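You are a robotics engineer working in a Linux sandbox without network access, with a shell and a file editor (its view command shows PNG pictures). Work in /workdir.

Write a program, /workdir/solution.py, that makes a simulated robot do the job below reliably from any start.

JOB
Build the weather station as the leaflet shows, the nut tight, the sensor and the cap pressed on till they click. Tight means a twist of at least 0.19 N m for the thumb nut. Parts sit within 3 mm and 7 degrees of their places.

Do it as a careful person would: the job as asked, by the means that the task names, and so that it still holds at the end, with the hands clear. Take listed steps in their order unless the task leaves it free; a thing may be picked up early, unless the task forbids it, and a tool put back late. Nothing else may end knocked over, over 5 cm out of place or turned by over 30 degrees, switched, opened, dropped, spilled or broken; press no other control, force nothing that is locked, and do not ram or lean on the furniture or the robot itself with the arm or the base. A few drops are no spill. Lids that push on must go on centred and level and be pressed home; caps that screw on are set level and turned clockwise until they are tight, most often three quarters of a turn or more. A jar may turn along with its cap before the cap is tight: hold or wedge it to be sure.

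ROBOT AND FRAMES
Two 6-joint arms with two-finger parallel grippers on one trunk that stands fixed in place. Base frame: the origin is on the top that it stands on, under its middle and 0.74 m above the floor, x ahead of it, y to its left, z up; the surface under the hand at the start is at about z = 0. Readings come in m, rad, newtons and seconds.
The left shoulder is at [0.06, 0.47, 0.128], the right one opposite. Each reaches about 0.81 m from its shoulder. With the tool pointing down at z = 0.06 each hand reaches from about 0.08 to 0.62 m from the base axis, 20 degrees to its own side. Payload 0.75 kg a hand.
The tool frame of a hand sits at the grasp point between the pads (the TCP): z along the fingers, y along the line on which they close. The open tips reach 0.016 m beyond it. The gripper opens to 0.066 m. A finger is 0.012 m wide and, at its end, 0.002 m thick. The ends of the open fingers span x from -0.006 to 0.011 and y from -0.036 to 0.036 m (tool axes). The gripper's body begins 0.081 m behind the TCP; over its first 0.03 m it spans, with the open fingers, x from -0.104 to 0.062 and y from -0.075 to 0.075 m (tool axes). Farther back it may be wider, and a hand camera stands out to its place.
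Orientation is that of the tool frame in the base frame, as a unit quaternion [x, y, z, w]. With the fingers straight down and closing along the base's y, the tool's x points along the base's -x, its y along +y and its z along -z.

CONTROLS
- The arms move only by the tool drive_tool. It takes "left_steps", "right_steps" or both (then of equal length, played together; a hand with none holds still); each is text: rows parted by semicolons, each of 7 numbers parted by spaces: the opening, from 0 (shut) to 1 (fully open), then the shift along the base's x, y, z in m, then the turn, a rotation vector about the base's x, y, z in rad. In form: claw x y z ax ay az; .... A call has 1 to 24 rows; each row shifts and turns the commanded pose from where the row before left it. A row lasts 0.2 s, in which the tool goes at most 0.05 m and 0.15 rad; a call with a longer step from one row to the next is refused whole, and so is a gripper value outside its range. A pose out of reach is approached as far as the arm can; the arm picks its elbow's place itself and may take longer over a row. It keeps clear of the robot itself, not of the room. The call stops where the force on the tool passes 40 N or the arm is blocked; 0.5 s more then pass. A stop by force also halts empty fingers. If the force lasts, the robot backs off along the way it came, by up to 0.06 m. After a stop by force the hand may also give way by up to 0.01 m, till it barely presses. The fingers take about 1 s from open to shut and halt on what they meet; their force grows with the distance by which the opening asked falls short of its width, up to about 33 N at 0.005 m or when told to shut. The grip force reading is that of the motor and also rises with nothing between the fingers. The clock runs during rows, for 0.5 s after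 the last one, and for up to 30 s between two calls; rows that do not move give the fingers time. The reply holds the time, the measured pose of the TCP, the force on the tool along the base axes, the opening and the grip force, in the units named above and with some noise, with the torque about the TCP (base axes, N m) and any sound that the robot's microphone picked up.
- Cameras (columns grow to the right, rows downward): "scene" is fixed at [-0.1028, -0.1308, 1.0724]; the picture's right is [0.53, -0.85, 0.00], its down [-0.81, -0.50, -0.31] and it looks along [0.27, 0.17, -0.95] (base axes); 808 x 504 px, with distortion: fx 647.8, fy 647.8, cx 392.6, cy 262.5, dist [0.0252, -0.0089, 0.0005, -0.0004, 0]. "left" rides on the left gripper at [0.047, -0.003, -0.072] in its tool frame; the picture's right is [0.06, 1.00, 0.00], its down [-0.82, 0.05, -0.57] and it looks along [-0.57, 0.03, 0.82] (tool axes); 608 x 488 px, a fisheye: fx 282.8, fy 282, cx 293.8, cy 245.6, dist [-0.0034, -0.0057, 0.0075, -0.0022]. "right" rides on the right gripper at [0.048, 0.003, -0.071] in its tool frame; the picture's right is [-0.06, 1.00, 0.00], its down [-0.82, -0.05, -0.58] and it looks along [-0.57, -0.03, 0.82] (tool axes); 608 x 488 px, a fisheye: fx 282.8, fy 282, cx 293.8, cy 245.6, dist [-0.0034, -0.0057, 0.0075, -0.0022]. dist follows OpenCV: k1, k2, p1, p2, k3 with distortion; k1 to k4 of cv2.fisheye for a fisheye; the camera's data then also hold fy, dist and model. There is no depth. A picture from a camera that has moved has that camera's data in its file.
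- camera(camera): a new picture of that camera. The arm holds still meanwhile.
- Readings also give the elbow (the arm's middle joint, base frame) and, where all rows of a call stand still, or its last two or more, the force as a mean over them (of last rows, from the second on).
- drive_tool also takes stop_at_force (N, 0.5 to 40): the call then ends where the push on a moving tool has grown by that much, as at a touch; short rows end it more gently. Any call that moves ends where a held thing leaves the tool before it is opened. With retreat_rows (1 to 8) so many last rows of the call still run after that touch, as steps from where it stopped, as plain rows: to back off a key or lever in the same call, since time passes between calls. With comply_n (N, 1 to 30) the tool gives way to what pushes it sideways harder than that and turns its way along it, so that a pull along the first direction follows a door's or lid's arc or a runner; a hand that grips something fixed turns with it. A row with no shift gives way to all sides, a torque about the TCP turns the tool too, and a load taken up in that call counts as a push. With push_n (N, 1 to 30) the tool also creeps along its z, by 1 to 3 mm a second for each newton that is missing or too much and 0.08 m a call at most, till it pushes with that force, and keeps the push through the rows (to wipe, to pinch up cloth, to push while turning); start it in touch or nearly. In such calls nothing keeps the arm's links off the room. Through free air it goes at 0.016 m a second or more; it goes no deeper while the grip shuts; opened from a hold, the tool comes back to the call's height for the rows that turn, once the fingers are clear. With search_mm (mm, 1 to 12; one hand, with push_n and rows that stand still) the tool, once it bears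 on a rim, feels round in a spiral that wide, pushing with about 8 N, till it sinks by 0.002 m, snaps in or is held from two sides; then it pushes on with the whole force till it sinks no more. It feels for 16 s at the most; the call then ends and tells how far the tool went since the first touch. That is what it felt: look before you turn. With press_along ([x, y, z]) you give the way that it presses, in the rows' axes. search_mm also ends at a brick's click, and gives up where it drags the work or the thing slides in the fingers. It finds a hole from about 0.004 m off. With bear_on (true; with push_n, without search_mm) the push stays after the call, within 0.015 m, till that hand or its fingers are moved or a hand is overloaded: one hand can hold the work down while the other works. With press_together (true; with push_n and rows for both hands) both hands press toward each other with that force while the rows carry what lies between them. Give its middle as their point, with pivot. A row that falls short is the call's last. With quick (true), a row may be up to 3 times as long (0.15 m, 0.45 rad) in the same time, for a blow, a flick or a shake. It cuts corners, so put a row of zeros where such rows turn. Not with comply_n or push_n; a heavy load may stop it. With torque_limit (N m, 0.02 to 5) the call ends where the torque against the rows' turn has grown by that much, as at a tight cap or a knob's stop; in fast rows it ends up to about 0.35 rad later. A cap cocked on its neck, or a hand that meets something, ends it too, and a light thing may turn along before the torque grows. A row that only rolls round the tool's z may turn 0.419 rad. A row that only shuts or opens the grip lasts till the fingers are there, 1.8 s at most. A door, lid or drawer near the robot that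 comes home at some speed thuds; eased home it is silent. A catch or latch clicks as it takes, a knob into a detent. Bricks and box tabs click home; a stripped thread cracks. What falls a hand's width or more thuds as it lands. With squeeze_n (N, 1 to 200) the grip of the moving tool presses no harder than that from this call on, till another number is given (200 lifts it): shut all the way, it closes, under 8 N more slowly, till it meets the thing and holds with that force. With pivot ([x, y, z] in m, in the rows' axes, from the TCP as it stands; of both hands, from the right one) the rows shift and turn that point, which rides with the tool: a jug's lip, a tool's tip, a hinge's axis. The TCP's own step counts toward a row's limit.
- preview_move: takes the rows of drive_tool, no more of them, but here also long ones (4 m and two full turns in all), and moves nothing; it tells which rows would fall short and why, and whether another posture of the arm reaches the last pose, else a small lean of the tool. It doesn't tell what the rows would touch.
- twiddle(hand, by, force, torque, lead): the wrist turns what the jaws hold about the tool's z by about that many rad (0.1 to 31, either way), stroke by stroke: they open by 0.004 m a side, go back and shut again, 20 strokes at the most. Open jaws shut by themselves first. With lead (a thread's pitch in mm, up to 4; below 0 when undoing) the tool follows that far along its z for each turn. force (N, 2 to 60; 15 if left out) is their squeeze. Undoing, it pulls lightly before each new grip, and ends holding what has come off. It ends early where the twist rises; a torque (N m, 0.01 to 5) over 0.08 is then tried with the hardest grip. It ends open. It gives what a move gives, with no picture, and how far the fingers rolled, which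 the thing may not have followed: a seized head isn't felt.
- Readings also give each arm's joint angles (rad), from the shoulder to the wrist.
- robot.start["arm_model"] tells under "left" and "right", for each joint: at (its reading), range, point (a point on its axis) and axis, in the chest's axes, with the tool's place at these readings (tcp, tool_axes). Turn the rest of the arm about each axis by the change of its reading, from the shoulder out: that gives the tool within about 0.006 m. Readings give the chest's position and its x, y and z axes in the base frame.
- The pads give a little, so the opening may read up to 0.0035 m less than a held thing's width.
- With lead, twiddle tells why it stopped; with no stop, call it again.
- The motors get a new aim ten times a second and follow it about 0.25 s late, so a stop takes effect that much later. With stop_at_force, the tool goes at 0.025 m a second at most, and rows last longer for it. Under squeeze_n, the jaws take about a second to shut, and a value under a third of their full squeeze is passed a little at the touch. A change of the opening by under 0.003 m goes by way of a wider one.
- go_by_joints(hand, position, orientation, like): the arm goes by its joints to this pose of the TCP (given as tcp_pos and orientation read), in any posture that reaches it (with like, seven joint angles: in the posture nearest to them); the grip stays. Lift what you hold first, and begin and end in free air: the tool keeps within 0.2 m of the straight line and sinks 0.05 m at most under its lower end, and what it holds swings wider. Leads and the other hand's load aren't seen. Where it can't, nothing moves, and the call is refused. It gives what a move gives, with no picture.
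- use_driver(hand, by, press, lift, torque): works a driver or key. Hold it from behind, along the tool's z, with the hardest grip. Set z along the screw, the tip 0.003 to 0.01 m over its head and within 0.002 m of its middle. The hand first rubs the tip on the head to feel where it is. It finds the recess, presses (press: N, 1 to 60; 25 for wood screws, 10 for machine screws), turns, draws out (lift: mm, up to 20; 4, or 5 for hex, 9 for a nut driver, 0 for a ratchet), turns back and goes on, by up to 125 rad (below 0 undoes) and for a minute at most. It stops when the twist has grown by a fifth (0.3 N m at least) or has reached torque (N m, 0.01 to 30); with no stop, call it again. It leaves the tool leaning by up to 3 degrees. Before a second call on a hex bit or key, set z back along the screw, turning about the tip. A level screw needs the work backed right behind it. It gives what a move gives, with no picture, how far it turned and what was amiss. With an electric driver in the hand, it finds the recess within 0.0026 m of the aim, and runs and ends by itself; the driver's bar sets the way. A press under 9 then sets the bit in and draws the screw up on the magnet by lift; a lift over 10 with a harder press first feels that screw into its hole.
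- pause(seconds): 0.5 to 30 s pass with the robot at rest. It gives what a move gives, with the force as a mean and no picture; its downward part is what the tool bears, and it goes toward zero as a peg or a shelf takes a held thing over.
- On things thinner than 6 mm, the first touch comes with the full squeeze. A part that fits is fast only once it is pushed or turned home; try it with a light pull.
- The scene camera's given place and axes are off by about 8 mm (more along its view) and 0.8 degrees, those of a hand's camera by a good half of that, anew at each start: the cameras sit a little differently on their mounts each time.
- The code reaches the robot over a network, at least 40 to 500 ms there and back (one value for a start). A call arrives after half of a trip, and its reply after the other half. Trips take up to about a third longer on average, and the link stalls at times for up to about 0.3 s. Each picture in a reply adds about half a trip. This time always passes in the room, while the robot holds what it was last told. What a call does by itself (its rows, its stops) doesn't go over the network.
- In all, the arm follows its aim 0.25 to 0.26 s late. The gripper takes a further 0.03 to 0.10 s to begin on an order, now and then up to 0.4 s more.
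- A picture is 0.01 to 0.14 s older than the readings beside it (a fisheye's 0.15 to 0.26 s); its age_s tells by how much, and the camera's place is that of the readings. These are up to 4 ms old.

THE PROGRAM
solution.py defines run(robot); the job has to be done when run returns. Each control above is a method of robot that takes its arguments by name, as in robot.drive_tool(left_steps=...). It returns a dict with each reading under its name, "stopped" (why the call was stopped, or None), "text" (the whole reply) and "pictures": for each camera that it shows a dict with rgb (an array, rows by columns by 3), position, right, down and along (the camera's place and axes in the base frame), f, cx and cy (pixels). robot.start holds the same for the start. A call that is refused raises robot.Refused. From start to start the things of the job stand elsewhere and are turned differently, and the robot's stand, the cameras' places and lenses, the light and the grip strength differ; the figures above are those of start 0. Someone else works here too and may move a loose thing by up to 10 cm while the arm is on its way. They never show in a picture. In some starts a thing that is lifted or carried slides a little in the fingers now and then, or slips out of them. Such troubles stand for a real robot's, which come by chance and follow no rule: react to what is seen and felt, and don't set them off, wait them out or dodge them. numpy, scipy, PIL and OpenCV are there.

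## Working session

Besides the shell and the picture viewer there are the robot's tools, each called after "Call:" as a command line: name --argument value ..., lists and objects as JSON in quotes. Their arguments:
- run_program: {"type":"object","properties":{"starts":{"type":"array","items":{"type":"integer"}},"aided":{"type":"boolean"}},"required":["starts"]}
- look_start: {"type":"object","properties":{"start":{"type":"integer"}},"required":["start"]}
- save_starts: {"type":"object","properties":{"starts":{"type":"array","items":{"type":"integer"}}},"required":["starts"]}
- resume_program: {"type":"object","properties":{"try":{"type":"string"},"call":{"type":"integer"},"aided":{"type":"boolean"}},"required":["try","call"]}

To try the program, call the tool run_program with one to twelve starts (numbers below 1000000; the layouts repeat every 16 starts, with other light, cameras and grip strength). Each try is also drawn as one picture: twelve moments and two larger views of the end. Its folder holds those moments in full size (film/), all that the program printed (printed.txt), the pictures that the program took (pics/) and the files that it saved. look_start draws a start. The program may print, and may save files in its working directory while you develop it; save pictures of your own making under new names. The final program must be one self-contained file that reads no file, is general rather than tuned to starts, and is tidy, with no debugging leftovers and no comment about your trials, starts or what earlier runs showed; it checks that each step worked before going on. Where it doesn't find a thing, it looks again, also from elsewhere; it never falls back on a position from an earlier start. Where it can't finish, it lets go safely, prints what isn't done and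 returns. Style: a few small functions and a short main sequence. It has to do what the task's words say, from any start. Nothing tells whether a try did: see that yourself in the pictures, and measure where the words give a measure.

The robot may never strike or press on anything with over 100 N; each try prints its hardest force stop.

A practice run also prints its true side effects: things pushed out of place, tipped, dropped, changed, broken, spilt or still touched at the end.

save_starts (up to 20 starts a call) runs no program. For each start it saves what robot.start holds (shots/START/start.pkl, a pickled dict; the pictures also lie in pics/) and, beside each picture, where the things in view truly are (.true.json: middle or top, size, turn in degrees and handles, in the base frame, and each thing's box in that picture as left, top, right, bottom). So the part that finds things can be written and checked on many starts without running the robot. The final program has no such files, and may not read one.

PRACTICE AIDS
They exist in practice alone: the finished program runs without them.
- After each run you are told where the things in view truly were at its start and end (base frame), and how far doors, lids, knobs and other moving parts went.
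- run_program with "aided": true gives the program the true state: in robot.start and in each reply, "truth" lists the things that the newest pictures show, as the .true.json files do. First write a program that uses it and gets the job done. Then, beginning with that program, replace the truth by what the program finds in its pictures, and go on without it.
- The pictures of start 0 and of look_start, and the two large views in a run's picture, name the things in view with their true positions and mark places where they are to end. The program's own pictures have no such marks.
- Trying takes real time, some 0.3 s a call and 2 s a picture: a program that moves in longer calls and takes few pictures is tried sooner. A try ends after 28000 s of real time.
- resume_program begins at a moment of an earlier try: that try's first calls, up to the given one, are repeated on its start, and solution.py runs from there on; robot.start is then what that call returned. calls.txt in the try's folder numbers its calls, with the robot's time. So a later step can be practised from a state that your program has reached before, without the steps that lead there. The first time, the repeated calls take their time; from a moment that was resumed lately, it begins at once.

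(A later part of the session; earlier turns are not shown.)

```bash
cd /workdir && cat src/70*; cat src/dev.py src/f.py; cat st.py rp.py seg.sh rep.sh
```

```text
# ---------------------------------------------------------------- putting a part in its place

# Where a kind of part goes: onto which base, into which seats in the base's axes, how far over a seat it first
# meets the base, how hard it is pushed home (N) and how far from its seat it may then be seen.
Place = collections.namedtuple("Place", "kind base seats depth pushes leeway", defaults=((4,), 2.7 * MM))
HOVER = 20 * MM
WORKPLACE = np.array([0.215, 0.03, 0])


def plan_for(place, plans):
    goals = [(0, place.base.pose @ seat @ spin) for seat in place.seats for spin in ALIKE[place.kind]]
    return plan_move(plans, goals, from_above(place.depth + HOVER))


def measure(arm, base):
    """Finds how the held part sits in the hand, and where the thing is that it goes onto."""
    if not arm.grips():
        raise Trouble(f"the {arm.held.kind} has slipped")
    observe(arm, base, arm.held, spread(2.5, 2.5, 5, 5))
    arm.grip = inverse(arm.tool) @ arm.held.pose


def nose_of(part):
    return min(solid.corners[:, 2].min() for solid in part.shape) * Z


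def insert(arm, base, seat, depth):
    """Lowers the held part into its seat; where it meets an edge, it lifts a little and aims anew."""
    part, nose = arm.held, nose_of(arm.held)

    def tool_at(height):
        return like(base.pose @ raised(seat, height), part.pose, part.kind) @ inverse(arm.grip)

    def height_now():
        return (inverse(base.pose @ seat) @ part.pose)[2, 3]

    def sinks_to(height):
        arm.slide(tool_at(height), pace=4 * MM, free=False)
        say("dip", height / MM, (apply(inverse(base.pose @ seat) @ part.pose, nose) - nose) / MM, arm.force)  #dev
        return height_now() < height + 3.5 * MM

    for _ in range(9):
        if arm.clicked():
            return
        measure(arm, base)
        height = min(height_now(), depth)
        if height < depth - 3 * MM:
            arm.taken_from = None
            if height < 4.5 * MM:
                return
        arm.slide(tool_at(height + 7 * MM))
        measure(arm, base)
        arm.settle(tool_at(height + 3.5 * MM), 0.5 * MM, 1.5 * MM, apply(arm.grip, nose))
        for stop in np.linspace(height - 5 * MM, -2 * MM, 2 + int(height / (14 * MM))):
            if not any(sinks_to(stop) for _ in range(3)) or not arm.grips():
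                break
    raise Trouble(f"the {part.kind} does not go into its place")


def sits(arm, part, place, seat):
    """Whether both hands' pictures show the part in this seat. If it is not even near, it counts as lost."""
    base = place.base
    part.pose = like(base.pose @ seat, part.pose, part.kind)
    views = observe(arm, base)
    part.pose = like(base.pose @ seat, part.pose, part.kind)
    fit(views, {part: spread(2, 4, 5, 5), base: STEADY}, without(arm.things, part, base))
    miss = inverse(base.pose @ seat) @ part.pose
    say("seated", part.kind, miss[:3, 3] / MM, angle_between(miss[:3, 2], Z) / DEG)  #dev
    if part.match < 0.5 or miss[2, 3] < -place.leeway - 2 * MM:
        part.pose = NOWHERE
    return part.pose is not NOWHERE and max(length(miss[:2, 3]), miss[2, 3]) < place.leeway and angle_between(miss[:3, 2], Z) < 12 * DEG


def over_seats(parts, place):
    return [part for part in parts if any(length((inverse(place.base.pose @ seat) @ part.pose)[:2, 3]) < 6 * MM for seat in place.seats)]


def make_handy(arms, place, plans):
    """Turns the rotor, or turns the foot and stands it where both hands reach it well, if that makes the work much easier."""
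    base, now = place.base, place.base.pose
    spots, costs, lift = now[None, :3, 3], np.zeros(1), 0
    if base.kind == "foot":
        spots, lift = np.array([now[:3, 3], *itertools.product(np.r_[0.17:0.3:0.01], np.r_[-0.12:0.16:0.01], [0])]), 35 * MM
        costs = length((spots - WORKPLACE) / [0.04, 0.06, 1]) ** 2 + crowding(spots, without(arms[0].things, base))

    def cost_at(frame):
        base.pose = frame
        cost, base.pose = plan_for(place, plans).cost, now
        return cost + 0.2 * length(step_between(now, frame)[3:])

    staying, plan = costs[0] + cost_at(now) - 1, Plan()
    if staying > costs.min() + cheapest(plans).cost:
        goals = [(costs.min() + cost_at(goal), goal) for goal in pose(spots[costs.argmin()]) @ spins(15)]
        plan = plan_move(takings(arms, base), [goal for goal in goals if goal[0] < staying], straight_from(now, lift))
        say("handy", base.kind, float(costs[0]), float(staying), float(costs.min()), spots[costs.argmin()] / MM, float(min(g[0] for g in goals)), float(plan.cost))  #dev
    if plan.arm:
        shift(plan, lift)
        look_over(arms, place)
        save(arms, f"handy{Log.me.k}")  #dev


def look_over(arms, place):
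    """Has both hands look at the seats, and finds the base anew."""
    mouths = apply(place.base.pose, np.array(place.seats)[:, :3, 3])
    reach = Body(place.kind, pose()).shape[0].radius + 8 * MM
    for arm in arms:
        watch(arm, np.vstack([mouths + reach * heading(angle) + 8 * MM * Z for angle in range(6)]), [arm.tool], 35 * DEG)
    observe(arms[0], place.base, spin=180)


def choose(arms, place):
    """The plan for the part that is easiest to bring, after getting it and the base to where they are handy."""
    parts = without(of_kind(arms[0].things, place.kind), *lost(arms[0].things))
    if not parts:
        raise Trouble(f"no {place.kind} is to be seen")
    part = min(parts, key=lambda part: cheapest(takings(arms, part)).cost)
    for bearable in (AWKWARD, -1):
        if cheapest(takings(arms, part)).cost > bearable:
            lay_out(arms, part)
        if place.kind in ("sensor", "cup"):
            make_handy(arms, place, takings(arms, part))
        plan = plan_for(place, takings(arms, part))
        if plan.arm:
            break
    return plan


def bring(arms, place):
    """Takes a part and holds it over its seat, with the other hand looking on. One that is stuck there comes first."""
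    stuck = over_seats(of_kind(arms[0].things, place.kind), place)
    plan = plan_for(place, takings(arms, stuck[0])) if stuck else choose(arms, place)
    if not plan.arm:
        raise Trouble(f"no hand can bring the {place.kind} to its place")
    tools = from_above(place.depth + HOVER)(plan.goal @ plan.grip)[::-1]
    points = plan.goal[:3, 3] + nose_of(plan.part) + np.outer([0, place.depth + MM, place.depth + 12 * MM], Z)
    look_on = functools.partial(watch, plan.arm, points, tools + [backed(tools[-1], LIFT)], (40 if place.kind == "cup" else 20) * DEG)
    take(plan)
    look_on()
    if not stuck:
        carry(plan.arm, plan.goal, place.depth + HOVER)
        look_on()
    return plan.arm, plan.part, inverse(place.base.pose) @ plan.goal


def put_on(arms, place):
    """Gets a part into its place and makes sure that it sits there. One that went astray may be there already."""
    parts = of_kind(arms[0].things, place.kind)
    if place.kind == "cup" or lost(parts) or over_seats(parts, place):
        look_over(arms, place)
    for part, seat in itertools.product(over_seats(parts, place) + lost(parts), place.seats):
        if sits(arms[0], part, place, seat):
            return part
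    arm, part, seat = bring(arms, place)
    insert(arm, place.base, seat, place.depth)
    for force in place.pushes:
        if not arm.clicked():
            arm.press(force)
    let_go(arm)
    if not sits(arm, part, place, seat):
        raise Trouble(f"the {part.kind} does not sit in its place")
    return part


def join(arms, base, part):
    """From now on the part counts as a piece of the base."""
    base.take_on(part, inverse(base.pose) @ part.pose)
    arms[0].things.remove(part)
    for arm in arms:
        arm.heard = ""


def press_till_click(arms, part, base):
    """Presses on the part's top with the edge of the shut fingertips."""
    def tool_at(axes, height):
        top = apply(part.pose, (20 * MM + height) * Z)
        return pose(top + MM * unit((base.pose[:3, 3] - top) * (X + Y)) - axes @ FINGERTIP, axes)

    choices = [(arm, pointing(yaw * DEG, tilt * DEG)) for arm in arms for yaw in range(0, 360, 15) for tilt in (30, 40, 50)]
    arm, axes = min(choices, key=lambda choice: choice[0].strain(from_above(LIFT)(tool_at(choice[1], 0)), 0, without(arms[0].things, part)))
    arm.opening, tools = 0, [tool_at(axes, height) for height in (10 * MM, 30 * MM, 0)]
    arm.travel(backed(tools[0], 25 * MM))
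    watch(arm, part.corners(), tools, 20 * DEG)
    for force in (15, 22, 28, 33):
        arm.slide(tool_at(axes, 8 * MM), free=False)
        observe(arm, base, part)
        arm.settle(tool_at(axes, 2.5 * MM), 0.8 * MM, 1.5 * MM, FINGERTIP)
        arm.slide(tool_at(axes, -4 * MM), pace=4 * MM, free=False)
        say("touch", apply(inverse(part.pose) @ arm.tool, FINGERTIP) / MM, arm.force)  #dev
        arm.press(force)
        say("press", force, apply(inverse(part.pose) @ arm.tool, FINGERTIP) / MM, arm.force, arm.heard)  #dev
        arm.press(-1)
        if arm.clicked():
            break
    arm.slide(backed(tools[0], 25 * MM))
    observe(arm, base, part)


# ---------------------------------------------------------------- the thumb nut

NUT_SEAT, TIGHT = 124 * MM, 0.3
_, NUT_GRIP, NUT_WIDTH, *_ = side_grips(25.4, 4, {0: 0}, pad=PAD * [0.3, 0, 1])[0]


def grip_nut(arm, nut, foot):
    """Grips the nut with the wrist wound back, and tells how far it still is over its seat."""
    arm.roll_to(-2.8)
    observe(arm, foot, nut, spread(4, 1, 1, 1))
    arm.settle(like(pose(nut.pose[:3, 3]), arm.tool @ inverse(NUT_GRIP), "nut") @ NUT_GRIP, MM, 1.5 * MM, PAD * Z)
    arm.open_to(0)
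    if not arm.grips():
        raise Trouble("the fingers missed the nut")
    return (inverse(foot.pose) @ nut.pose)[2, 3] - NUT_SEAT


def turn_nut(arm, nut, foot, angle, push, **options):
    """One stroke, pushing down so that the foot does not turn along. Tells whether it ended at the torque limit."""
    before = apply(arm.tool, PAD * Z)
    arm.press(push)
    stopped = arm.roll_to(arm.q[5] + angle, 0.1 + angle / 28, **options)["stopped"]
    show(arm, foot, "roll")  #dev
    arm.press(-1)
    for body in (nut, foot):
        body.pose = shifted(body.pose, (apply(arm.tool, PAD * Z) - before) * (X + Y))
    arm.open_to(NUT_WIDTH + SPARE)
    arm.slide(raised(arm.tool, 9 * MM), free=False)
    return "torque" in (stopped or "")


def tighten(arms, nut, foot):
    """Runs the nut down in long, light strokes, and turns on in short ones till it resists with the torque TIGHT."""
    arm = min(arms, key=lambda arm: length(shoulder(arm.hand) - nut.pose[:3, 3]))
    tools = [arm.model.tool(np.r_[arm.model.joints(nut.pose @ NUT_GRIP)[:5], roll]) for roll in np.linspace(-2.8, 2.8, 15)]
    arm.width, arm.opening = NUT_WIDTH, NUT_WIDTH + SPARE
    arm.travel(raised(tools[0], 55 * MM))
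    watch(arm, nut.corners()[::8], tools, 5 * DEG)
    arm.slide(raised(tools[0], 6 * MM))
    for stroke in range(36):
        if grip_nut(arm, nut, foot) > 0.9 * MM:
            turn_nut(arm, nut, foot, 5.6, 5 + stroke / 4, torque_limit=0.2)
        elif turn_nut(arm, nut, foot, 1.1, 25, torque_limit=TIGHT):
            grip_nut(arm, nut, foot)
            turn_nut(arm, nut, foot, 0.35, 25)  # The wrist springs back after a stop, so the last stroke has none.
            arm.slide(raised(arm.tool, 55 * MM))
            return
    raise Trouble("the nut does not get tight")


import pickle, time, os, sys, traceback, json
from PIL import Image
np.set_printoptions(precision=2,suppress=True,linewidth=200)
class Log:
    me=None; k=0
    def __init__(s,robot,n=0):
        s._r=robot; s.start=robot.start; s.Refused=robot.Refused; s.n=n; s.t=0; s.f=open('log.pkl','wb'); s.out=open('dev.txt','w'); s._put('start',{},robot.start); Log.me=s; os.makedirs('fits',exist_ok=True)
    def _put(s,name,kw,r):
        d={k:v for k,v in r.items() if k!='pictures'}; d['pics']=list(r.get('pictures',())); s.t=r.get('time_s',s.t); s.last=d if 'left_tcp_pos' in d else s.__dict__.get('last')
        pickle.dump((s.n,name,kw,d),s.f); s.f.flush()
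        extra=[l for l in r.get('text','').split('\n') if l and not l.startswith(('left_','right_','chest','time_s','left joints allow','right joints allow','stops so far','truth'))]
        if name not in('camera','start') and extra: say('TEXT',name,{k:v for k,v in kw.items() if 'steps' not in k},' / '.join(extra)[:600])
    def __getattr__(s,name):
        def call(**kw):
            r=getattr(s._r,name)(**kw); s.n+=1; s._put(name,kw,r); return r
        return call
def say(*a):
    if Log.me: print(Log.me.n,*['%.2f'%v if isinstance(v,float) else v for v in a],file=Log.me.out,flush=True)
def _draw(v,bodies,others,out=300):
    O=[[v.pixels(o[1]) for o in visible_outline(v,b,list(bodies)+list(others))] for b in bodies]
    P=v.pixels(bodies[0].corners()); c=(P.max(0)+P.min(0))/2; half=min(250,max(40,(P.max(0)-P.min(0)).max()/2*1.3+15)); k=out/2/half
    im=cv2.warpAffine(v.rgb,np.array([[-k,0,out/2+k*c[0]],[0,-k,out/2+k*c[1]]]),(out,out),flags=cv2.INTER_CUBIC); im=(255*(im/255.)**.8).astype(np.uint8)
    for o,col in zip(O,[(255,0,255),(0,255,255),(255,255,0)]*3):
        for p in (c-np.vstack(o+[np.zeros((0,2))]))*k+out/2: cv2.circle(im,tuple(int(round(a)) for a in p),1 if k>2.5 else 0,col,-1)
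    cv2.putText(im,f"{v.n} {v.model.hand[0]} "+' '.join('%s %d'%(b.kind[:3],b.match*100) for b in bodies),(3,14),0,.45,(255,255,0)); return im
_fit=fit
def fit(views,spreads,others=(),**kw):
    before=[b.pose for b in spreads]; _fit(views,spreads,others,**kw); who=sys._getframe(1).f_code.co_name
    if Log.me and views and who not in('refit','fit_from'):
        B=list(spreads); rel=inverse(B[-1].pose)@B[0].pose
        say('fit',who,*[f'{b.kind} {b.match:.2f}/{b.seen:.0f} d{(step_between(p,b.pose)*[1e3,1e3,1e3,57.3,57.3,57.3]).round(1)}' for b,p in zip(B,before)],*(['rel',(rel[:3,3]*1e3).round(1),(rel[:2,2]/DEG).round(1),round(bearing_of(rel[:,0])/DEG)] if len(B)>1 else []))
        Image.fromarray(np.hstack([_draw(v,B,others) for v in views[-2:]])).save(f'fits/{Log.me.n:04d}.jpg',quality=88)
        with open('fits.pkl','ab') as f: pickle.dump((Log.me.n,who,[v.n for v in views],[(b.kind,p,b.pose) for b,p in zip(B,before)]),f)
def save(arms,name):
    arms[0].drive([STILL]); th=arms[0].things; st=dict(Log.me.start); st['pictures']={k:{a:b for a,b in p.items() if a!='rgb'} for k,p in st['pictures'].items()}
    pickle.dump(dict(step=Log.me.k,name=str(name),n=Log.me.n,t=Log.me.t,start=st,last=Log.me.last,arms=[dict(width=a.width,aim=a.aim,opening=a.opening,grip=a.grip,taken_from=a.taken_from,trim=a.trim,heard=a.heard) for a in arms],errors=[a.model.errors for a in arms],held=[th.index(a.held) if a.held else None for a in arms],
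        things=[(b.kind,b.pose,[(s.colour,s.corners,s.traced) for s in b.shape]) for b in th]),open(f'state_{name}.pkl','wb')); say('SAVE',name,'t=%.0f cpu=%.0f'%(Log.me.t,time.process_time()))
def load_things(S): return [Body(k,NOWHERE if p[0,3]>5 else p,[Solid(c,P/MM,t) for c,P,t in e]) for k,p,e in S['things']]
def restore(robot):
    if robot.start.get('time_s',9)<5: return make_arms(Log(robot)),None
    F=open('/workdir/load.txt').read().split(); SS=[pickle.load(open('/workdir/runs/'+f.replace(':','/state_')+'.pkl','rb')) for f in F]; now=robot.start
    S=min(SS,key=lambda S:abs(S['t']-now['time_s'])+sum(length(np.array(S['last'][h+'_tcp_pos'])-now[h+'_tcp_pos']) for h in SIDE)*1e3)
    log=Log(robot,S['n']); log.start=S['start']; log.last=now; log.k=S['step']; log.trouble=S['name'][0]=='t' and S['name'][1].isdigit()
    arms=make_arms(log); say('resumed',F[[s is S for s in SS].index(True)],*[(np.array(now[h+'_tcp_pos'])-S['last'][h+'_tcp_pos'])/MM for h in SIDE]); th=arms[0].things; th[:]=load_things(S)
    for a,e,h,d in zip(arms,S['errors'],S['held'],S['arms']):
        a.model.errors=e; a.__dict__.update(d); a.held=None if h is None else th[h]; a.note(now)
    return arms,S['step']
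def tru(arm,*names):
    r=arm.robot.camera(camera=arm.hand); return ' '.join('%s %s %s'%(t['name'].split()[-1],(np.array(t['centre'])/MM).round(1),(t['yaw'],t.get('tilt',0))) for t in (r.get('truth') or []) if any(n in t['name'] for n in names))
def show(arm,foot,w,*a): say(w,Log.me.t,apply(inverse(foot.pose)@arm.tool,11*MM*Z)/MM,arm.tool[:2,2]/DEG,arm.q[5],arm.gap/MM,arm.force,arm.twist,*a)
_seek=seek
def seek(views,body,spread,others,pivot=None):
    p=body.pose; _seek(views,body,spread,others,pivot); who=sys._getframe(1).f_code.co_name
    if Log.me and views:
        say('seek',who,f'{body.kind} {body.match:.2f}/{body.seen:.0f} d{(step_between(p,body.pose)*[1e3,1e3,1e3,57.3,57.3,57.3]).round(1)}')
        Image.fromarray(np.hstack([_draw(v,[body],others) for v in views[-2:]])).save(f'fits/{Log.me.n:04d}.jpg',quality=88)
        with open('fits.pkl','ab') as f: pickle.dump((Log.me.n,who,[v.n for v in views],[(body.kind,p,body.pose)]),f)
def run(robot):
    arms,k=restore(robot); steps=list(STEPS); fresh=k is None
    try:
        if not fresh and Log.me.trouble: succeeds(arms,survey)
        if not fresh or succeeds(arms,survey):
            del steps[:k or 0]
            while steps:
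                Log.me.k=k=len(STEPS)-len(steps); say('STEP',steps[0][0]); save(arms,k)
                if k==STOP or not succeeds(arms,*steps[0][1:]): break
                steps.pop(0)
        if k!=STOP: succeeds(arms,withdraw_both)
    except Exception: say(traceback.format_exc()); print(traceback.format_exc()[-600:])
    print('left',len(steps),'t=%.0f cpu=%.0f'%(Log.me.t,time.process_time()))
STOP=99
"""from st import *; arms=state(file)"""
import sys; from tools import *
exec(compile(open('/workdir/solution.py').read(),'solution.py','exec'))
class R_: pass
def state(f):
    S=pickle.load(open(f,'rb')); r=R_(); r.start=S['start']; arms=make_arms(r); th=arms[0].things; th[:]=load_things(S)
    for a,e,h,d in zip(arms,S['errors'],S['held'],S['arms']):
        a.model.errors=e; a.__dict__.update(d); a.held=None if h is None else th[h]; a.note(S['last'])
    return arms
def why(arm,tools,gap,bodies):
    ro=np.array([joints_for(arm.hand,t) for t in tools])
    if slack(ro)<-.2: return 'range'
    if abs(np.diff(ro,axis=0)).max()>.7: return 'jump'
    for n,tool in enumerate(tools):
        q=arm.model.joints(tool,2); hand,links=placed(tool,hand_balls(min(gap,OPEN))),link_balls(arm.hand,q); whole=np.vstack([hand,links[3:]]); far=np.minimum(abs((whole[:,:3]-tool[:3,3])@tool[:3,2]-13*MM),.1)
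        if slack(q)<0: return 'slack%d'%np.minimum(q-JOINT_RANGE[0],JOINT_RANGE[1]-q).argmin()
        if ball_gap(hand,links[:8])<3*MM: return 'self'
        if arm.own_room(q,hand,links)<3*MM: return 'barred'
        if np.any(whole[:,2]-whole[:,3]<.06*far-1.5*MM): return 'table'
        for b in bodies:
            g=body_gaps(whole,[b])-(.06*far-1.5*MM)
            if g.min()<0: return f'{b.kind}:{"finger" if g.argmin()<22 else "palm" if g.argmin()<len(hand) else "link"}'
    return 'ok'
def whys(arms,part,grips): return [(a.hand,dict(collections.Counter(why(a,[part.pose@p.grip,over(part.pose@p.grip)],p.width+SPARE,without(a.things,part)) for p in grips))) for a in arms]
"""replay helpers: R=Run('031_start47'); arms=R.arms(n); v=R.view(n,arms); R.fits"""
from st import *
from st import _draw
draw=_draw
class Run:
    def __init__(s,name):
        s.d=sorted(glob.glob(f'/workdir/runs/*{name}'))[-1]; s.shots={x[3]:x for x in shots(s.d)}; s.fits=[]; s.L={l[0]:l for l in readlog(s.d)}
        with open(s.d+'/fits.pkl','rb') as f:
            while f.peek(1): s.fits.append(pickle.load(f))
        s.states=sorted((pickle.load(open(f,'rb'))['n'],f) for f in glob.glob(s.d+'/state_*.pkl'))
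    def arms(s,n): return state(max([x for x in s.states if x[0]<=n] or s.states[:1])[1])
    def view(s,n,arms):
        hand,f,r,_=s.shots[n]; a=[a for a in arms if a.hand==hand][0]; p=load(f); a.other.held=a.held=None; a.note(r); a.other.note(r)
        a.stand_at(joints_for(hand,stated_camera(p)@inverse(a.stated_mount))); v=View(p,a.model,a.q,a.gap); v.hands.append(fingers(a.other.tool,a.other.gap)); v.n=n; return v
    def case(s,F):
        n,who,ns,B=F; arms=s.arms(n); V=[s.view(k,arms) for k in ns]; bodies=[]
        for k,p,_ in B:
            first=[f for f in s.fits if f[0]<=n and f[1]=='take' and f[3][0][0]==k][-1:]; ref=first[0][3][0][1] if first else p
            b=min(of_kind(arms[0].things,k),key=lambda b:length(b.pose[:3,3]-ref[:3,3])); b.pose=p; bodies.append(b)
        return arms,V,bodies
#!/bin/bash
# seg.sh run from to [width]
awk -v a=$2 -v b=$3 '$1>=a && $1<=b' /workdir/runs/*$1/dev.txt | grep -vE "^[0-9]+ +(${NO:-settle})" | sed 's/  */ /g; s/\[ /[/g; s/ \]/]/g' | cut -c1-${4:-220}
#!/bin/bash
# rep.sh 033 : troubles and odd texts per run
for d in /workdir/runs/$1_*; do echo "${d##*start}: $(tail -1 $d/printed.txt) $(grep -h 'TEXT' $d/dev.txt | grep -o 'heard: [a-z ]*' | sed 's/heard: \(a \)\?//' | cut -c1-14 | tr '\n' ',')"
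grep -h "TROUBLE\|out of reach\|its limit at" $d/dev.txt | grep -v torque | sed 's/\[.succeeds.,//; s/,//g; s/TEXT drive_tool//; s/out of reach approached as far as the arm can//; s/(the readings are[^)]*); the commanded pose is now the measured one//' | tr -d "'" | cut -c1-170 | sed 's/^/    /'; done
```

```bash
cd /workdir && ./seg.sh 033_start49 365 500 200 | grep -v "stock" | head -90
```

```text
369 seek observe foot 0.83/1737 d[-0.2 -0.2 0.3 -0.1 0. 1.1]
369 fit sits roof 0.92/624 d[-0.1 0.2 -0.4 0.1 0.3 0.3] foot 0.83/1736 d[-0. 0. 0.2 -0. 0. 0.4] rel [-0.1 -0.2 107.6] [-0.1 0.3] 0
369 seated roof [-0.07 -0.19 -0.59] 0.26
369 STEP the nut
370 SAVE 6 t=755 cpu=132
370 plan nut right 0.00 20.00 [1.49 0.3 1.94 -0.45 0.86 1.8] [1.31 0.54 1.08 -0.32 1.49 1.6]
372 seek take nut 0.99/204 d[-0.8 0.6 -0.1 -0.2 1.2 -0.8]
374 seek take nut 0.99/458 d[0. 0.2 -0.1 0.1 1.1 -0.9]
377 gap 25.10 25.40
377 watch 0.66 False
380 TEXT drive_tool {} heard: thud / stopped in row 12 (right hand): the held thing left the tool; the commanded pose is now the measured one
380 TROUBLE stopped in row 12 (right hand): the held thing left the tool; the commanded pose is now the measured one ['succeeds', 'mount_nut', 'put_on', 'bring', 'carry', 'travel', 'follow']
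381 SAVE t380 t=776 cpu=133
447 plan nut right 1.17 20.00 [1.24 0.24 2.09 -0.15 1.22 2.62] [1.31 0.53 1.09 -0.32 1.47 1.58]
449 seek take nut 0.71/211 d[0.4 1.6 -0.8 0.6 -1.4 2.5]
451 seek take nut 0.76/454 d[0.1 0.4 -1.1 5.7 -1.1 -1.1]
454 gap 24.70 25.40
454 watch 0.67 False
458 watch 0.40 True
460 seek observe foot 0.89/2051 d[-0.4 0. 0.3 -0.1 0.1 -0.3]
460 seek observe nut 0.74/394 d[0.5 -0.2 0.2 2.1 -0.3 -0.4]
460 fit observe nut 0.73/394 d[0.3 -0. -0.2 0.1 -0.4 -0.7] foot 0.89/2044 d[-0. 0. 0.2 0. -0. -0.2] rel [0.8 0. 189.5] [2. 0.6] 179
463 seek observe foot 0.90/2090 d[0.1 0.4 -0.1 0. -0. 0.2]
463 seek observe nut 0.72/393 d[0.1 -0. -0.1 -0. -0.3 -1.]
463 fit observe nut 0.71/393 d[0.3 -0.1 -0.3 0. -0.5 -1.1] foot 0.90/2089 d[-0. 0. 0.2 -0. -0. 0.] rel [0.4 0.5 177.7] [0.1 -0.8] 177
467 dip 35.50 [0.87 0.84 35.06] [4.2 18.2 5.3]
468 dip 23.00 [0.38 -0.38 20.7] [1.7 7.6 0.3]
469 dip 10.50 [0.18 -0.22 8.58] [4.7 14.2 4.]
470 dip -2.00 [0.23 -0.52 -2.82] [3.2 10.5 3.4]
472 seek observe foot 0.85/2241 d[0.4 -0.1 -0.3 0. -0. 0.4]
472 seek observe nut 0.72/357 d[-0.9 0.2 0.6 -0. 1.8 -1.3]
472 fit observe nut 0.74/355 d[0.4 -0.1 -0.3 -0.3 -0.7 -0.3] foot 0.85/2241 d[-0. 0. 0. -0. -0. -0.] rel [-0.3 -0.3 128.6] [-1.1 0.9] 175
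478 seek observe foot 0.86/2071 d[-0.2 -0. -0.3 -0. 0. -0.3]
478 fit sits nut 0.38/327 d[0.5 -0.1 -6.2 3.5 4. 0.4] foot 0.87/2063 d[-0. -0. 0. 0. 0. -0.1] rel [-0.2 0.5 125.3] [1. 5.2] 176
478 seated nut [0.22 -0.48 -6.18] 5.35
478 TROUBLE the nut does not sit in its place ['succeeds', 'mount_nut', 'put_on']
479 SAVE t478 t=971 cpu=158
```

```bash
cd /workdir && cat fs.py; ls runs/033_start49/fits | tr '\n' ' '
```

```text
"""contact sheet of fit overlays: fs.py run:n,n-m ..."""
from tools import *
import sys
ims=[]
for a in sys.argv[1:]:
    r,ns=a.split(':'); d=sorted(glob.glob(f'runs/*{r}'))[-1]; R=[[int(v) for v in n.split('-')] for n in ns.split(',')]
    for f in sorted(glob.glob(d+'/fits/*.jpg')):
        if any(x[0]<=int(f[-8:-4])<=x[-1] for x in R):
            im=np.array(Image.open(f)); ims+=[im[:,k:k+300] for k in range(0,im.shape[1],300)]
sheet(ims,min(4,len(ims)),'v/a.png')
0067.jpg 0069.jpg 0137.jpg 0139.jpg 0153.jpg 0157.jpg 0159.jpg 0169.jpg 0172.jpg 0184.jpg 0191.jpg 0193.jpg 0204.jpg 0207.jpg 0221.jpg 0227.jpg 0231.jpg 0233.jpg 0242.jpg 0245.jpg 0257.jpg 0263.jpg 0267.jpg 0269.jpg 0276.jpg 0279.jpg 0294.jpg 0300.jpg 0304.jpg 0306.jpg 0314.jpg 0317.jpg 0328.jpg 0334.jpg 0338.jpg 0340.jpg 0351.jpg 0354.jpg 0363.jpg 0369.jpg 0372.jpg 0374.jpg 0449.jpg 0451.jpg 0460.jpg 0463.jpg 0472.jpg 0478.jpg 0609.jpg 0611.jpg 0741.jpg 0743.jpg 0874.jpg 0876.jpg 1009.jpg 1011.jpg 
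```

```bash
cd /workdir && python fs.py 033_start49:374,451,460,472,478,611
```

```text
(no output)
```

View /workdir/v/a.png

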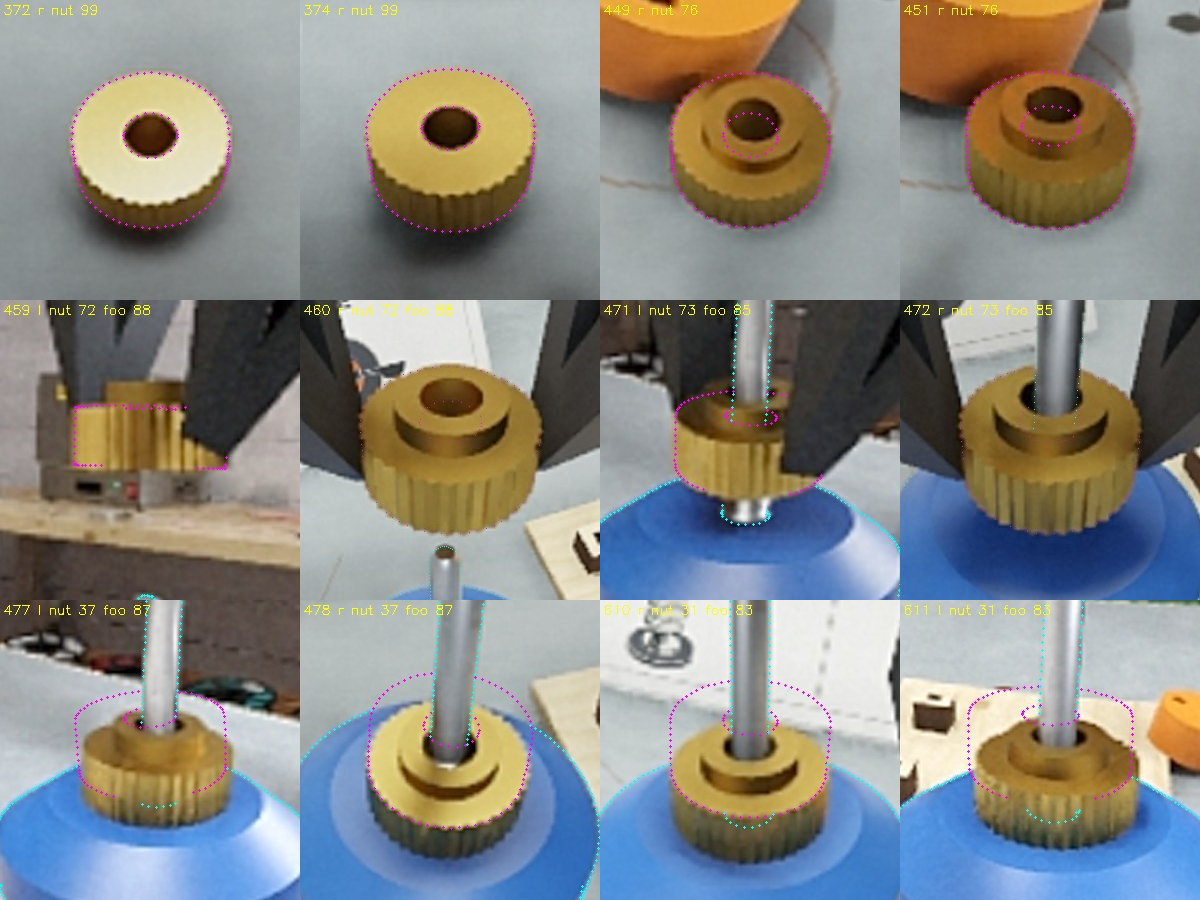

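```bash
cd /workdir && ./seg.sh 033_start63 300 430 200 | grep -v "stock" | head -50; echo; ./seg.sh 033_start52 60 320 220 | head -70
```

```text
301 seek observe foot 0.81/1844 d[0.2 -0.1 0.2 -0.1 -0. 0.3]
301 fit sits roof 0.91/582 d[0. -0.3 -0.3 -0.1 1.1 -0.8] foot 0.81/1842 d[-0. 0. -0. 0. -0. 0.] rel [-0.1 -0.3 107.9] [1. -0.6] 99
301 seated roof [-0.28 0.2 -0.31] 1.14
301 STEP the nut
302 SAVE 6 t=664 cpu=113
302 plan nut right 0.00 20.00 [0.56 0.17 2.09 0.01 0.94 0.52] [1.46 0.44 1.24 -0.32 1.23 0.92]
304 seek take nut 1.00/196 d[-0.2 -0.2 0.8 0.1 -0. 0.6]
306 seek take nut 1.00/452 d[-0.1 0.2 1. -0.2 0.5 0.2]
310 gap 24.50 25.40
310 watch 0.68 False
312 TEXT drive_tool {} stopped in row 10 (right hand): the held thing left the tool; the commanded pose is now the measured one
312 TROUBLE stopped in row 10 (right hand): the held thing left the tool; the commanded pose is now the measured one ['succeeds', 'mount_nut', 'put_on', 'bring', 'carry', 'slide', 'follow']
313 SAVE t312 t=687 cpu=115
378 plan nut right 0.32 20.00 [0.68 0.17 2.12 -0.19 0.72 0.75] [1.46 0.45 1.23 -0.32 1.24 0.93]
380 seek take nut 0.90/201 d[-0.2 0. -0. 0.2 0.2 -1.1]
382 seek take nut 0.83/460 d[-0.2 0.1 0.4 0.2 0. -2.1]
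385 gap 24.80 25.40
385 watch 0.67 False
388 watch 0.44 True
390 seek observe foot 0.84/2058 d[-0.2 -0.4 0.9 0. 0.2 -0.7]
390 seek observe nut 0.69/370 d[0.5 1.2 -0.4 4.5 -7.3 -0.]
390 fit observe nut 0.72/372 d[0.6 0.3 -0.3 1. -2. 1.9] foot 0.84/2060 d[-0.1 -0.1 0.3 0. -0. -0.7] rel [1.7 -0.2 190.7] [-11. -0.4] 3
393 seek observe foot 0.82/2057 d[0.1 -0.3 -0.6 -0.1 0. -1.1]
393 seek observe nut 0.74/372 d[-0.1 -0.1 0.1 -0.3 -0.4 1.4]
393 fit observe nut 0.72/371 d[0. -0. -0. -0.1 0. 0.7] foot 0.83/2056 d[-0. -0. 0.1 0. 0. -0.7] rel [-0.1 0.5 179.] [-0.3 0.4] 8
398 dip 35.50 [0.01 0.04 35.38] [-1.4 -10.3 -6.8]
399 dip 23.00 [0.33 0.94 17.79] [0.3 8.7 1.9]
400 dip 10.50 [0.22 0.27 5.69] [-0.3 -3.7 -3.9]
401 dip -2.00 [0.44 1.24 -6.04] [0.7 2.1 -0.6]
403 seek observe foot 0.83/2187 d[-0.1 0. -0. -0.1 0.1 0.1]
403 seek observe nut 0.77/347 d[-0.1 -0. 0. 0.1 0. 0.4]
403 fit observe nut 0.77/344 d[0.3 0.1 -0.2 0.1 -0.8 -0.1] foot 0.83/2186 d[-0. -0. 0.1 0. -0. -0.2] rel [0.1 0.3 124.6] [-0.7 0.4] 8
409 seek observe foot 0.82/2058 d[0.1 -0. -0.3 0.1 -0.2 -0.4]
409 fit sits nut 0.37/334 d[0.2 0.1 -5. -3.2 3.7 0.9] foot 0.82/2089 d[0. -0. 0.1 -0. -0. -0.6] rel [0.3 -0. 126.4] [4.8 1.1] 9
409 seated nut [0.29 -0. -5.1] 4.93
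409 TROUBLE the nut does not sit in its place ['succeeds', 'mount_nut', 'put_on']
410 SAVE t409 t=888 cpu=137

64 stock board 0.90 [243. -195. -1.] foot 0.88 [243. 20. -1.] louvre 0.97 [276. 280. -0.] louvre 0.94 [157. 225. 0.] louvre 0.90 [372. 327. -1.] louvre 0.92 [75. 135. -0.] roof 0.99 [321. 452. -1.] hub 1.00 [156. -272. 7
128 stock board 0.90 [243. -195. -1.] foot 0.90 [242. 20. -0.] louvre 0.97 [276. 280. -0.] louvre 0.97 [157. 226. 0.] louvre 0.90 [372. 327. -1.] louvre 0.94 [75. 135. -0.] roof 1.00 [321. 452. -1.] hub 1.00 [155. -272. 
128 STEP the sensor
129 SAVE 0 t=278 cpu=81
129 plan sensor right 0.00 6.09 [0.99 0.05 2.2 0. 0.87 -1.26] [0.16 0.3 1.89 0.12 0.98 0.04]
131 seek take sensor 0.96/85 d[-0.2 -0.1 -0.1 -0.6 0.4 0.6]
133 seek take sensor 1.00/198 d[-0.4 -0.6 -0.2 -1.6 1.7 -0.4]
136 gap 7.80 9.86
143 handy foot 1.13 0.89 0.27 [220. 40. 0.] 0.73 0.73
143 plan foot left 0.73 20.00 [-1.05 0.31 1.4 -0.33 1.25 1.04] [-1.23 0.13 1.65 0.05 1.02 -0.24]
145 seek take foot 0.95/652 d[0.4 -0. 0.5 0.1 -0.2 0.4]
147 seek take foot 0.96/1520 d[-0.1 0.1 0.2 0.1 0. -0.3]
151 gap 5.60 5.80
158 watch 0.33 False
160 watch 0.27 False
164 seek observe foot 0.81/2701 d[-0.3 1.5 -0. -0.1 0. 0.1]
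165 SAVE handy0 t=354 cpu=85
165 plan sensor right 0.30 50.00 [-0.21 0.42 1.99 0.94 1.17 -2.41] [1.56 0.48 1.78 -1.21 0.76 1.87]
167 seek take sensor 0.43/151 d[2.4 -6.6 -0.9 -2.8 -1.7 -2.2]
167 TROUBLE the sensor is no longer where it was ['succeeds', 'mount_sensor', 'put_on', 'bring', 'take']
168 SAVE t167 t=360 cpu=86
233 stock board 0.90 [243. -195. -1.] foot 0.87 [220. 41. -1.] louvre 0.95 [276. 279. 1.] louvre 0.95 [157. 225. 0.] louvre 0.92 [373. 327. -1.] louvre 0.89 [75. 135. 0.] roof 1.00 [321. 452. -1.] hub 1.00 [155. -272. 7.
233 plan sensor right 1.37 50.00 [0.39 0.14 2.6 -2.43 0.58 2.71] [1.56 0.48 1.78 -1.21 0.76 1.87]
235 seek take sensor 0.72/140 d[2.7 -0.6 -3.6 -2.1 -5. 2.3]
237 seek take sensor 0.48/310 d[0.7 -0.6 -0. 0.3 -0.7 0.1]
237 TROUBLE the sensor is no longer where it was ['succeeds', 'mount_sensor', 'put_on', 'bring', 'take']
238 SAVE t237 t=498 cpu=97
303 stock board 0.90 [243. -195. -1.] foot 0.89 [220. 41. -1.] louvre 0.95 [276. 279. -0.] louvre 0.91 [157. 225. -0.] louvre 0.89 [372. 327. -0.] louvre 0.93 [75. 135. 0.] roof 1.00 [321. 452. -1.] hub 0.99 [156. -272. 
303 plan sensor right 1.74 40.00 [0.41 0.12 2.52 -2.05 0.45 2.3] [1.51 0.47 1.7 -0.89 0.74 1.55]
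305 seek take sensor 0.71/141 d[-1.2 0.3 -0.5 0.8 -0.5 -1.6]
307 seek take sensor 0.57/306 d[1. -0. 0.6 0.7 -0.3 -1.1]
311 gap 19.20 14.00
311 TROUBLE the fingers missed the sensor ['succeeds', 'mount_sensor', 'put_on', 'bring', 'take']
312 SAVE t311 t=638 cpu=103
```

```bash
cd /workdir && grep stock runs/033_start52/dev.txt | grep -o "^[0-9]*\|bearing.*" | tr '\n' ' ' | sed 's/  */ /g'; echo; grep stock runs/033_start52/dev.txt | head -1 | grep -o "cup.*bearing"; python fs.py 033_start52:133,167,235,237,307 033_start63:382
```

```text
64 bearing 0.91 [ 205. -150. 17.] nut 0.99 [ 368. -281. 1.] cap 0.98 [216. 160. -0.] sensor 0.76 [ 233. -215. 10.] 128 bearing 0.76 [ 205. -150. 17.] nut 0.99 [ 369. -281. -0.] cap 0.98 [216. 161. -0.] sensor 0.76 [ 234. -214. 11.] 233 bearing 0.84 [ 204. -150. 17.] nut 1.00 [ 369. -281. -0.] cap 0.99 [216. 160. -0.] sensor 0.59 [ 430. -404. -5.] 303 bearing 0.88 [ 205. -149. 17.] nut 1.00 [ 369. -281. -1.] cap 0.99 [215. 160. -1.] sensor 0.56 [ 432. -405. -6.] 377 bearing 0.86 [ 204. -149. 17.] nut 0.96 [ 369. -281. 0.] cap 0.98 [216. 160. -0.] sensor 0.64 [ 432. -408. -5.] 455 bearing 0.79 [ 205. -150. 17.] nut 1.00 [ 369. -281. -0.] cap 0.99 [215. 160. -1.] sensor 0.64 [ 432. -411. -5.] 531 bearing 0.77 [ 205. -150. 16.] nut 0.97 [ 369. -281. -0.] cap 0.98 [216. 160. -0.] sensor 0.67 [ 431. -413. -6.] 
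cup 0.95 [406.  88.   6.] cup 0.85 [ 377. -106.    7.] cup 0.55 [9000. 9000.    0.] bearing
```

View /workdir/v/a.png

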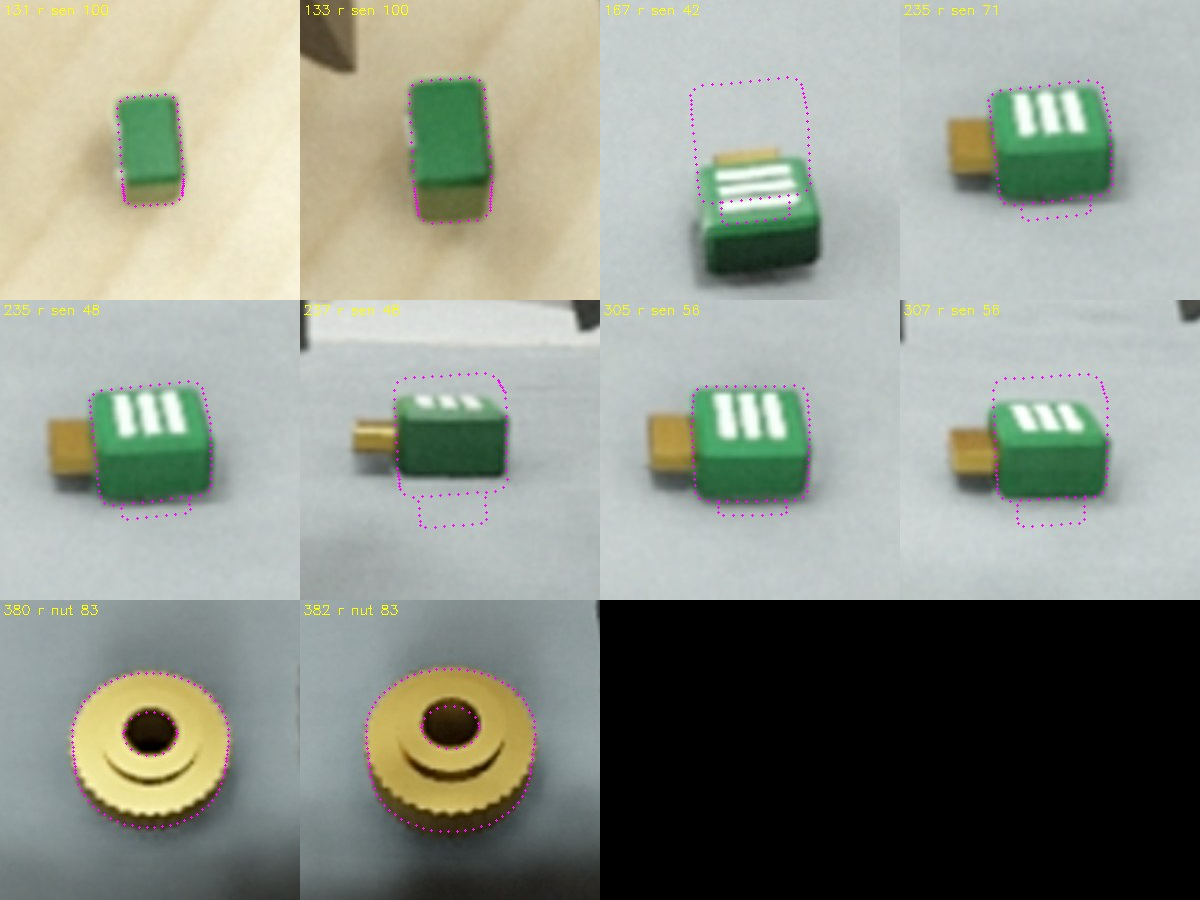

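```bash
cd /workdir && grep -l "left the tool" runs/*/dev.txt runs/*/printed.txt 2>/dev/null | tr '\n' ' '; echo; for f in runs/03[013]*/dev.txt; do grep -H "TROUBLE" $f | head -2 | sed 's/runs\///; s/\/dev.txt//' | cut -c1-150; done; ls runs | wc -l; df -h . | tail -1; cat mock.py | head -120
```

```text
runs/017_start17/dev.txt runs/020_start17/dev.txt runs/030_start32/dev.txt runs/033_start49/dev.txt runs/033_start60/dev.txt runs/033_start63/dev.txt runs/020_start17/printed.txt runs/030_start32/printed.txt runs/033_start49/printed.txt runs/033_start60/printed.txt runs/033_start63/printed.txt 
030_start32:691 TROUBLE stopped in row 5 (right hand): the held thing left the tool; the commanded pose is now the measured one ['succeeds', 'mount_cu
030_start32:822 TROUBLE the fingers missed the cup ['succeeds', 'mount_cup', 'put_on', 'bring', 'choose', 'lay_out', 'take']
030_start33:336 TROUBLE the roof does not sit in its place ['succeeds', 'stack', 'put_on']
030_start33:827 TROUBLE the rotor is not where it should be ['succeeds', 'mount_cup', 'put_on', 'bring', 'choose', 'make_handy', 'look_over', 'observe
030_start37:139 TROUBLE the louvre is no longer where it was ['succeeds', 'stack', 'put_on', 'bring', 'take']
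030_start37:283 TROUBLE the right arm finds no free way ['succeeds', 'stack', 'put_on', 'bring', 'watch', 'travel']
031_start34:733 TROUBLE the cup is no longer where it was ['succeeds', 'mount_cup', 'put_on', 'bring', 'take']
031_start41:71 TROUBLE the right arm came too close to the robot ['succeeds', 'mount_sensor', 'put_on', 'bring', 'choose', 'lay_out', 'take', 'slide',
031_start41:142 TROUBLE the right arm came too close to the robot ['succeeds', 'mount_sensor', 'put_on', 'bring', 'choose', 'lay_out', 'take', 'slide'
031_start42:620 TROUBLE the cup is no longer where it was ['succeeds', 'mount_cup', 'put_on', 'bring', 'take']
031_start44:210 TROUBLE the fingers missed the louvre ['succeeds', 'stack', 'put_on', 'bring', 'take']
031_start45:349 TROUBLE no nut is to be seen ['succeeds', 'mount_nut', 'put_on', 'bring', 'choose']
031_start47:722 TROUBLE the cup does not sit in its place ['succeeds', 'mount_cup', 'put_on']
031_start47:959 TROUBLE the cup is not where it should be ['succeeds', 'mount_cup', 'put_on', 'insert', 'measure', 'observe']
033_start49:69 TROUBLE the foot is no longer where it was ['succeeds', 'mount_sensor', 'put_on', 'bring', 'choose', 'make_handy', 'shift', 'take']
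033_start49:380 TROUBLE stopped in row 12 (right hand): the held thing left the tool; the commanded pose is now the measured one ['succeeds', 'mount_n
033_start52:167 TROUBLE the sensor is no longer where it was ['succeeds', 'mount_sensor', 'put_on', 'bring', 'take']
033_start52:237 TROUBLE the sensor is no longer where it was ['succeeds', 'mount_sensor', 'put_on', 'bring', 'take']
033_start56:169 TROUBLE the right arm did not get where it was sent ['succeeds', 'mount_sensor', 'put_on', 'bring', 'carry', 'travel', 'follow']
033_start56:171 TROUBLE the right arm did not get where it was sent ['succeeds', 'free_hand', 'carry', 'slide', 'follow']
033_start57:78 TROUBLE the fingers cannot get at the sensor ['succeeds', 'mount_sensor', 'put_on', 'bring', 'choose', 'lay_out', 'take']
033_start57:141 TROUBLE no hand can bring the sensor to its place ['succeeds', 'mount_sensor', 'put_on', 'bring']
033_start58:874 TROUBLE the fingers missed the cup ['succeeds', 'mount_cup', 'put_on', 'bring', 'choose', 'lay_out', 'take']
033_start60:666 TROUBLE stopped in row 11 (right hand): the held thing left the tool; the commanded pose is now the measured one ['succeeds', 'mount_c
033_start63:312 TROUBLE stopped in row 10 (right hand): the held thing left the tool; the commanded pose is now the measured one ['succeeds', 'mount_n
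033_start63:409 TROUBLE the nut does not sit in its place ['succeeds', 'mount_nut', 'put_on']
77
/dev/vda        252G  5.7G   76G   7% /
"""kinematic mock: perfect vision; runs the planner logic on the surveyed layouts"""
import sys,os,pickle,time,numpy as np,traceback
from scipy.spatial.transform import Rotation as Rot
G={}; exec(compile(open('/workdir/solution.py').read(),'solution.py','exec'),G)
class Fake:
    class Refused(Exception): pass
    def __init__(s):
        s.start=pickle.load(open('/workdir/shots/0/start.pkl','rb')); s.rows=0; s.cmd={}; s.mount={}; s.T={}
        for h in ('left','right'): s.start[h+'_wrist_force']=s.start[h+'_ft_torque']=np.zeros(3)
        s.r=dict(s.start,stopped=None,text='')
        for h in ('left','right'):
            s.T[h]=T=G['pose'](s.r[h+'_tcp_pos'],Rot.from_quat(s.r[h+'_orientation']).as_matrix()); q=G['joints_for'](h,T)
            s.cmd[h]=G['chain'](h,q-s.sag(h,q))[0]; s.mount[h]=G['inverse'](T)@G['stated_camera'](s.start['pictures'][h])
    def sag(s,h,q): return G['Arm'].SAG*G['weight_torques'](*G['chain'](h,q))
    def drive_tool(s,**kw):
        for h in ('left','right'):
            rows=kw[h+'_steps'].split(';') if h+'_steps' in kw else []; assert len(rows)<=24; s.rows+=len(rows)
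            for row in rows:
                v=np.array(row.split(),float); assert 0<=v[0]<=1 and np.linalg.norm(v[1:4])<=.05 and np.linalg.norm(v[4:])<=(.15 if v[1:4].any() else .419),row
                qa=G['joints_for'](h,s.cmd[h]); s.cmd[h]=G['stepped'](s.cmd[h],v[1:]); qb=G['joints_for'](h,s.cmd[h])
                if abs(qa-qb).max()>.7 or G['slack'](qb)<-.1: print('!!',h,qa.round(2),qb.round(2),end=' ')
                s.r[h+'_finger_gap']=max(v[0]*.066,s.width)
            q0=q=G['joints_for'](h,s.cmd[h])
            for _ in range(3): q=q0+s.sag(h,q)
            s.T[h]=T=G['chain'](h,q)[0]; s.r[h+'_tcp_pos']=T[:3,3]; s.r[h+'_orientation']=Rot.from_matrix(T[:3,:3]).as_quat()
        F=[f.name for f in traceback.extract_stack()]; return dict(s.r,heard='snap' if 'press' in F and ('press_till_click' in F or 'mount_cap' in F) else None,stopped='torque' if kw.get('torque_limit',0)>.25 else None)
    def camera(s,camera):
        C=s.T[camera]@s.mount[camera]; return {'pictures':{camera:dict(s.start['pictures'][camera],position=C[:3,3],right=C[:3,0],down=C[:3,1],along=C[:3,2])}}
    def __getattr__(s,n): return lambda **kw: dict(s.r)
def fit(views,spreads,*a,**k):
    for b in spreads: b.match=1; b.seen=300
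take=G['take']
def take2(plan): R.width=plan.width-.001; print(plan.part.kind[:3],plan.arm.hand[0],'%.1f'%plan.cost,end=', '); return take(plan)
gn=G['grip_nut']
def grip_nut(arm,nut,foot): gn(arm,nut,foot); nut.pose=foot.pose@G['pose']([0,0,.124]); return 0
def survey(arms):
    if not G['of_kind'](arms[0].things,'unseen'): return G['look_all_round'](arms,.025)
    run=f'/workdir/runs/00{7 if S<24 else 8}_start{S}/'; E=pickle.load(open(run+'lev.pkl','rb'))
    for a in arms: a.model.errors=E[a.hand]; a.note(R.r)
    arms[0].things[:]=arms[0].things[1:4]+[G['Body'](k,p) for k,p in pickle.load(open(run+'things.pkl','rb'))]
    for a in arms[::-1]: a.withdraw()
G.update(grip_nut=grip_nut,best_spin=lambda v,b,*a:b.pose,fit=fit,survey=survey,take=take2)
for S in map(int,sys.argv[1:]):
    os.makedirs(f'/tmp/sm/{S}',exist_ok=True); os.chdir(f'/tmp/sm/{S}'); R=Fake(); R.width=0; t=time.time(); print('--',S,end=' ')
    G['run'](R); print('calls',G['Log'].me.n,'rows',R.rows,'cpu %.0f'%(time.time()-t))
```

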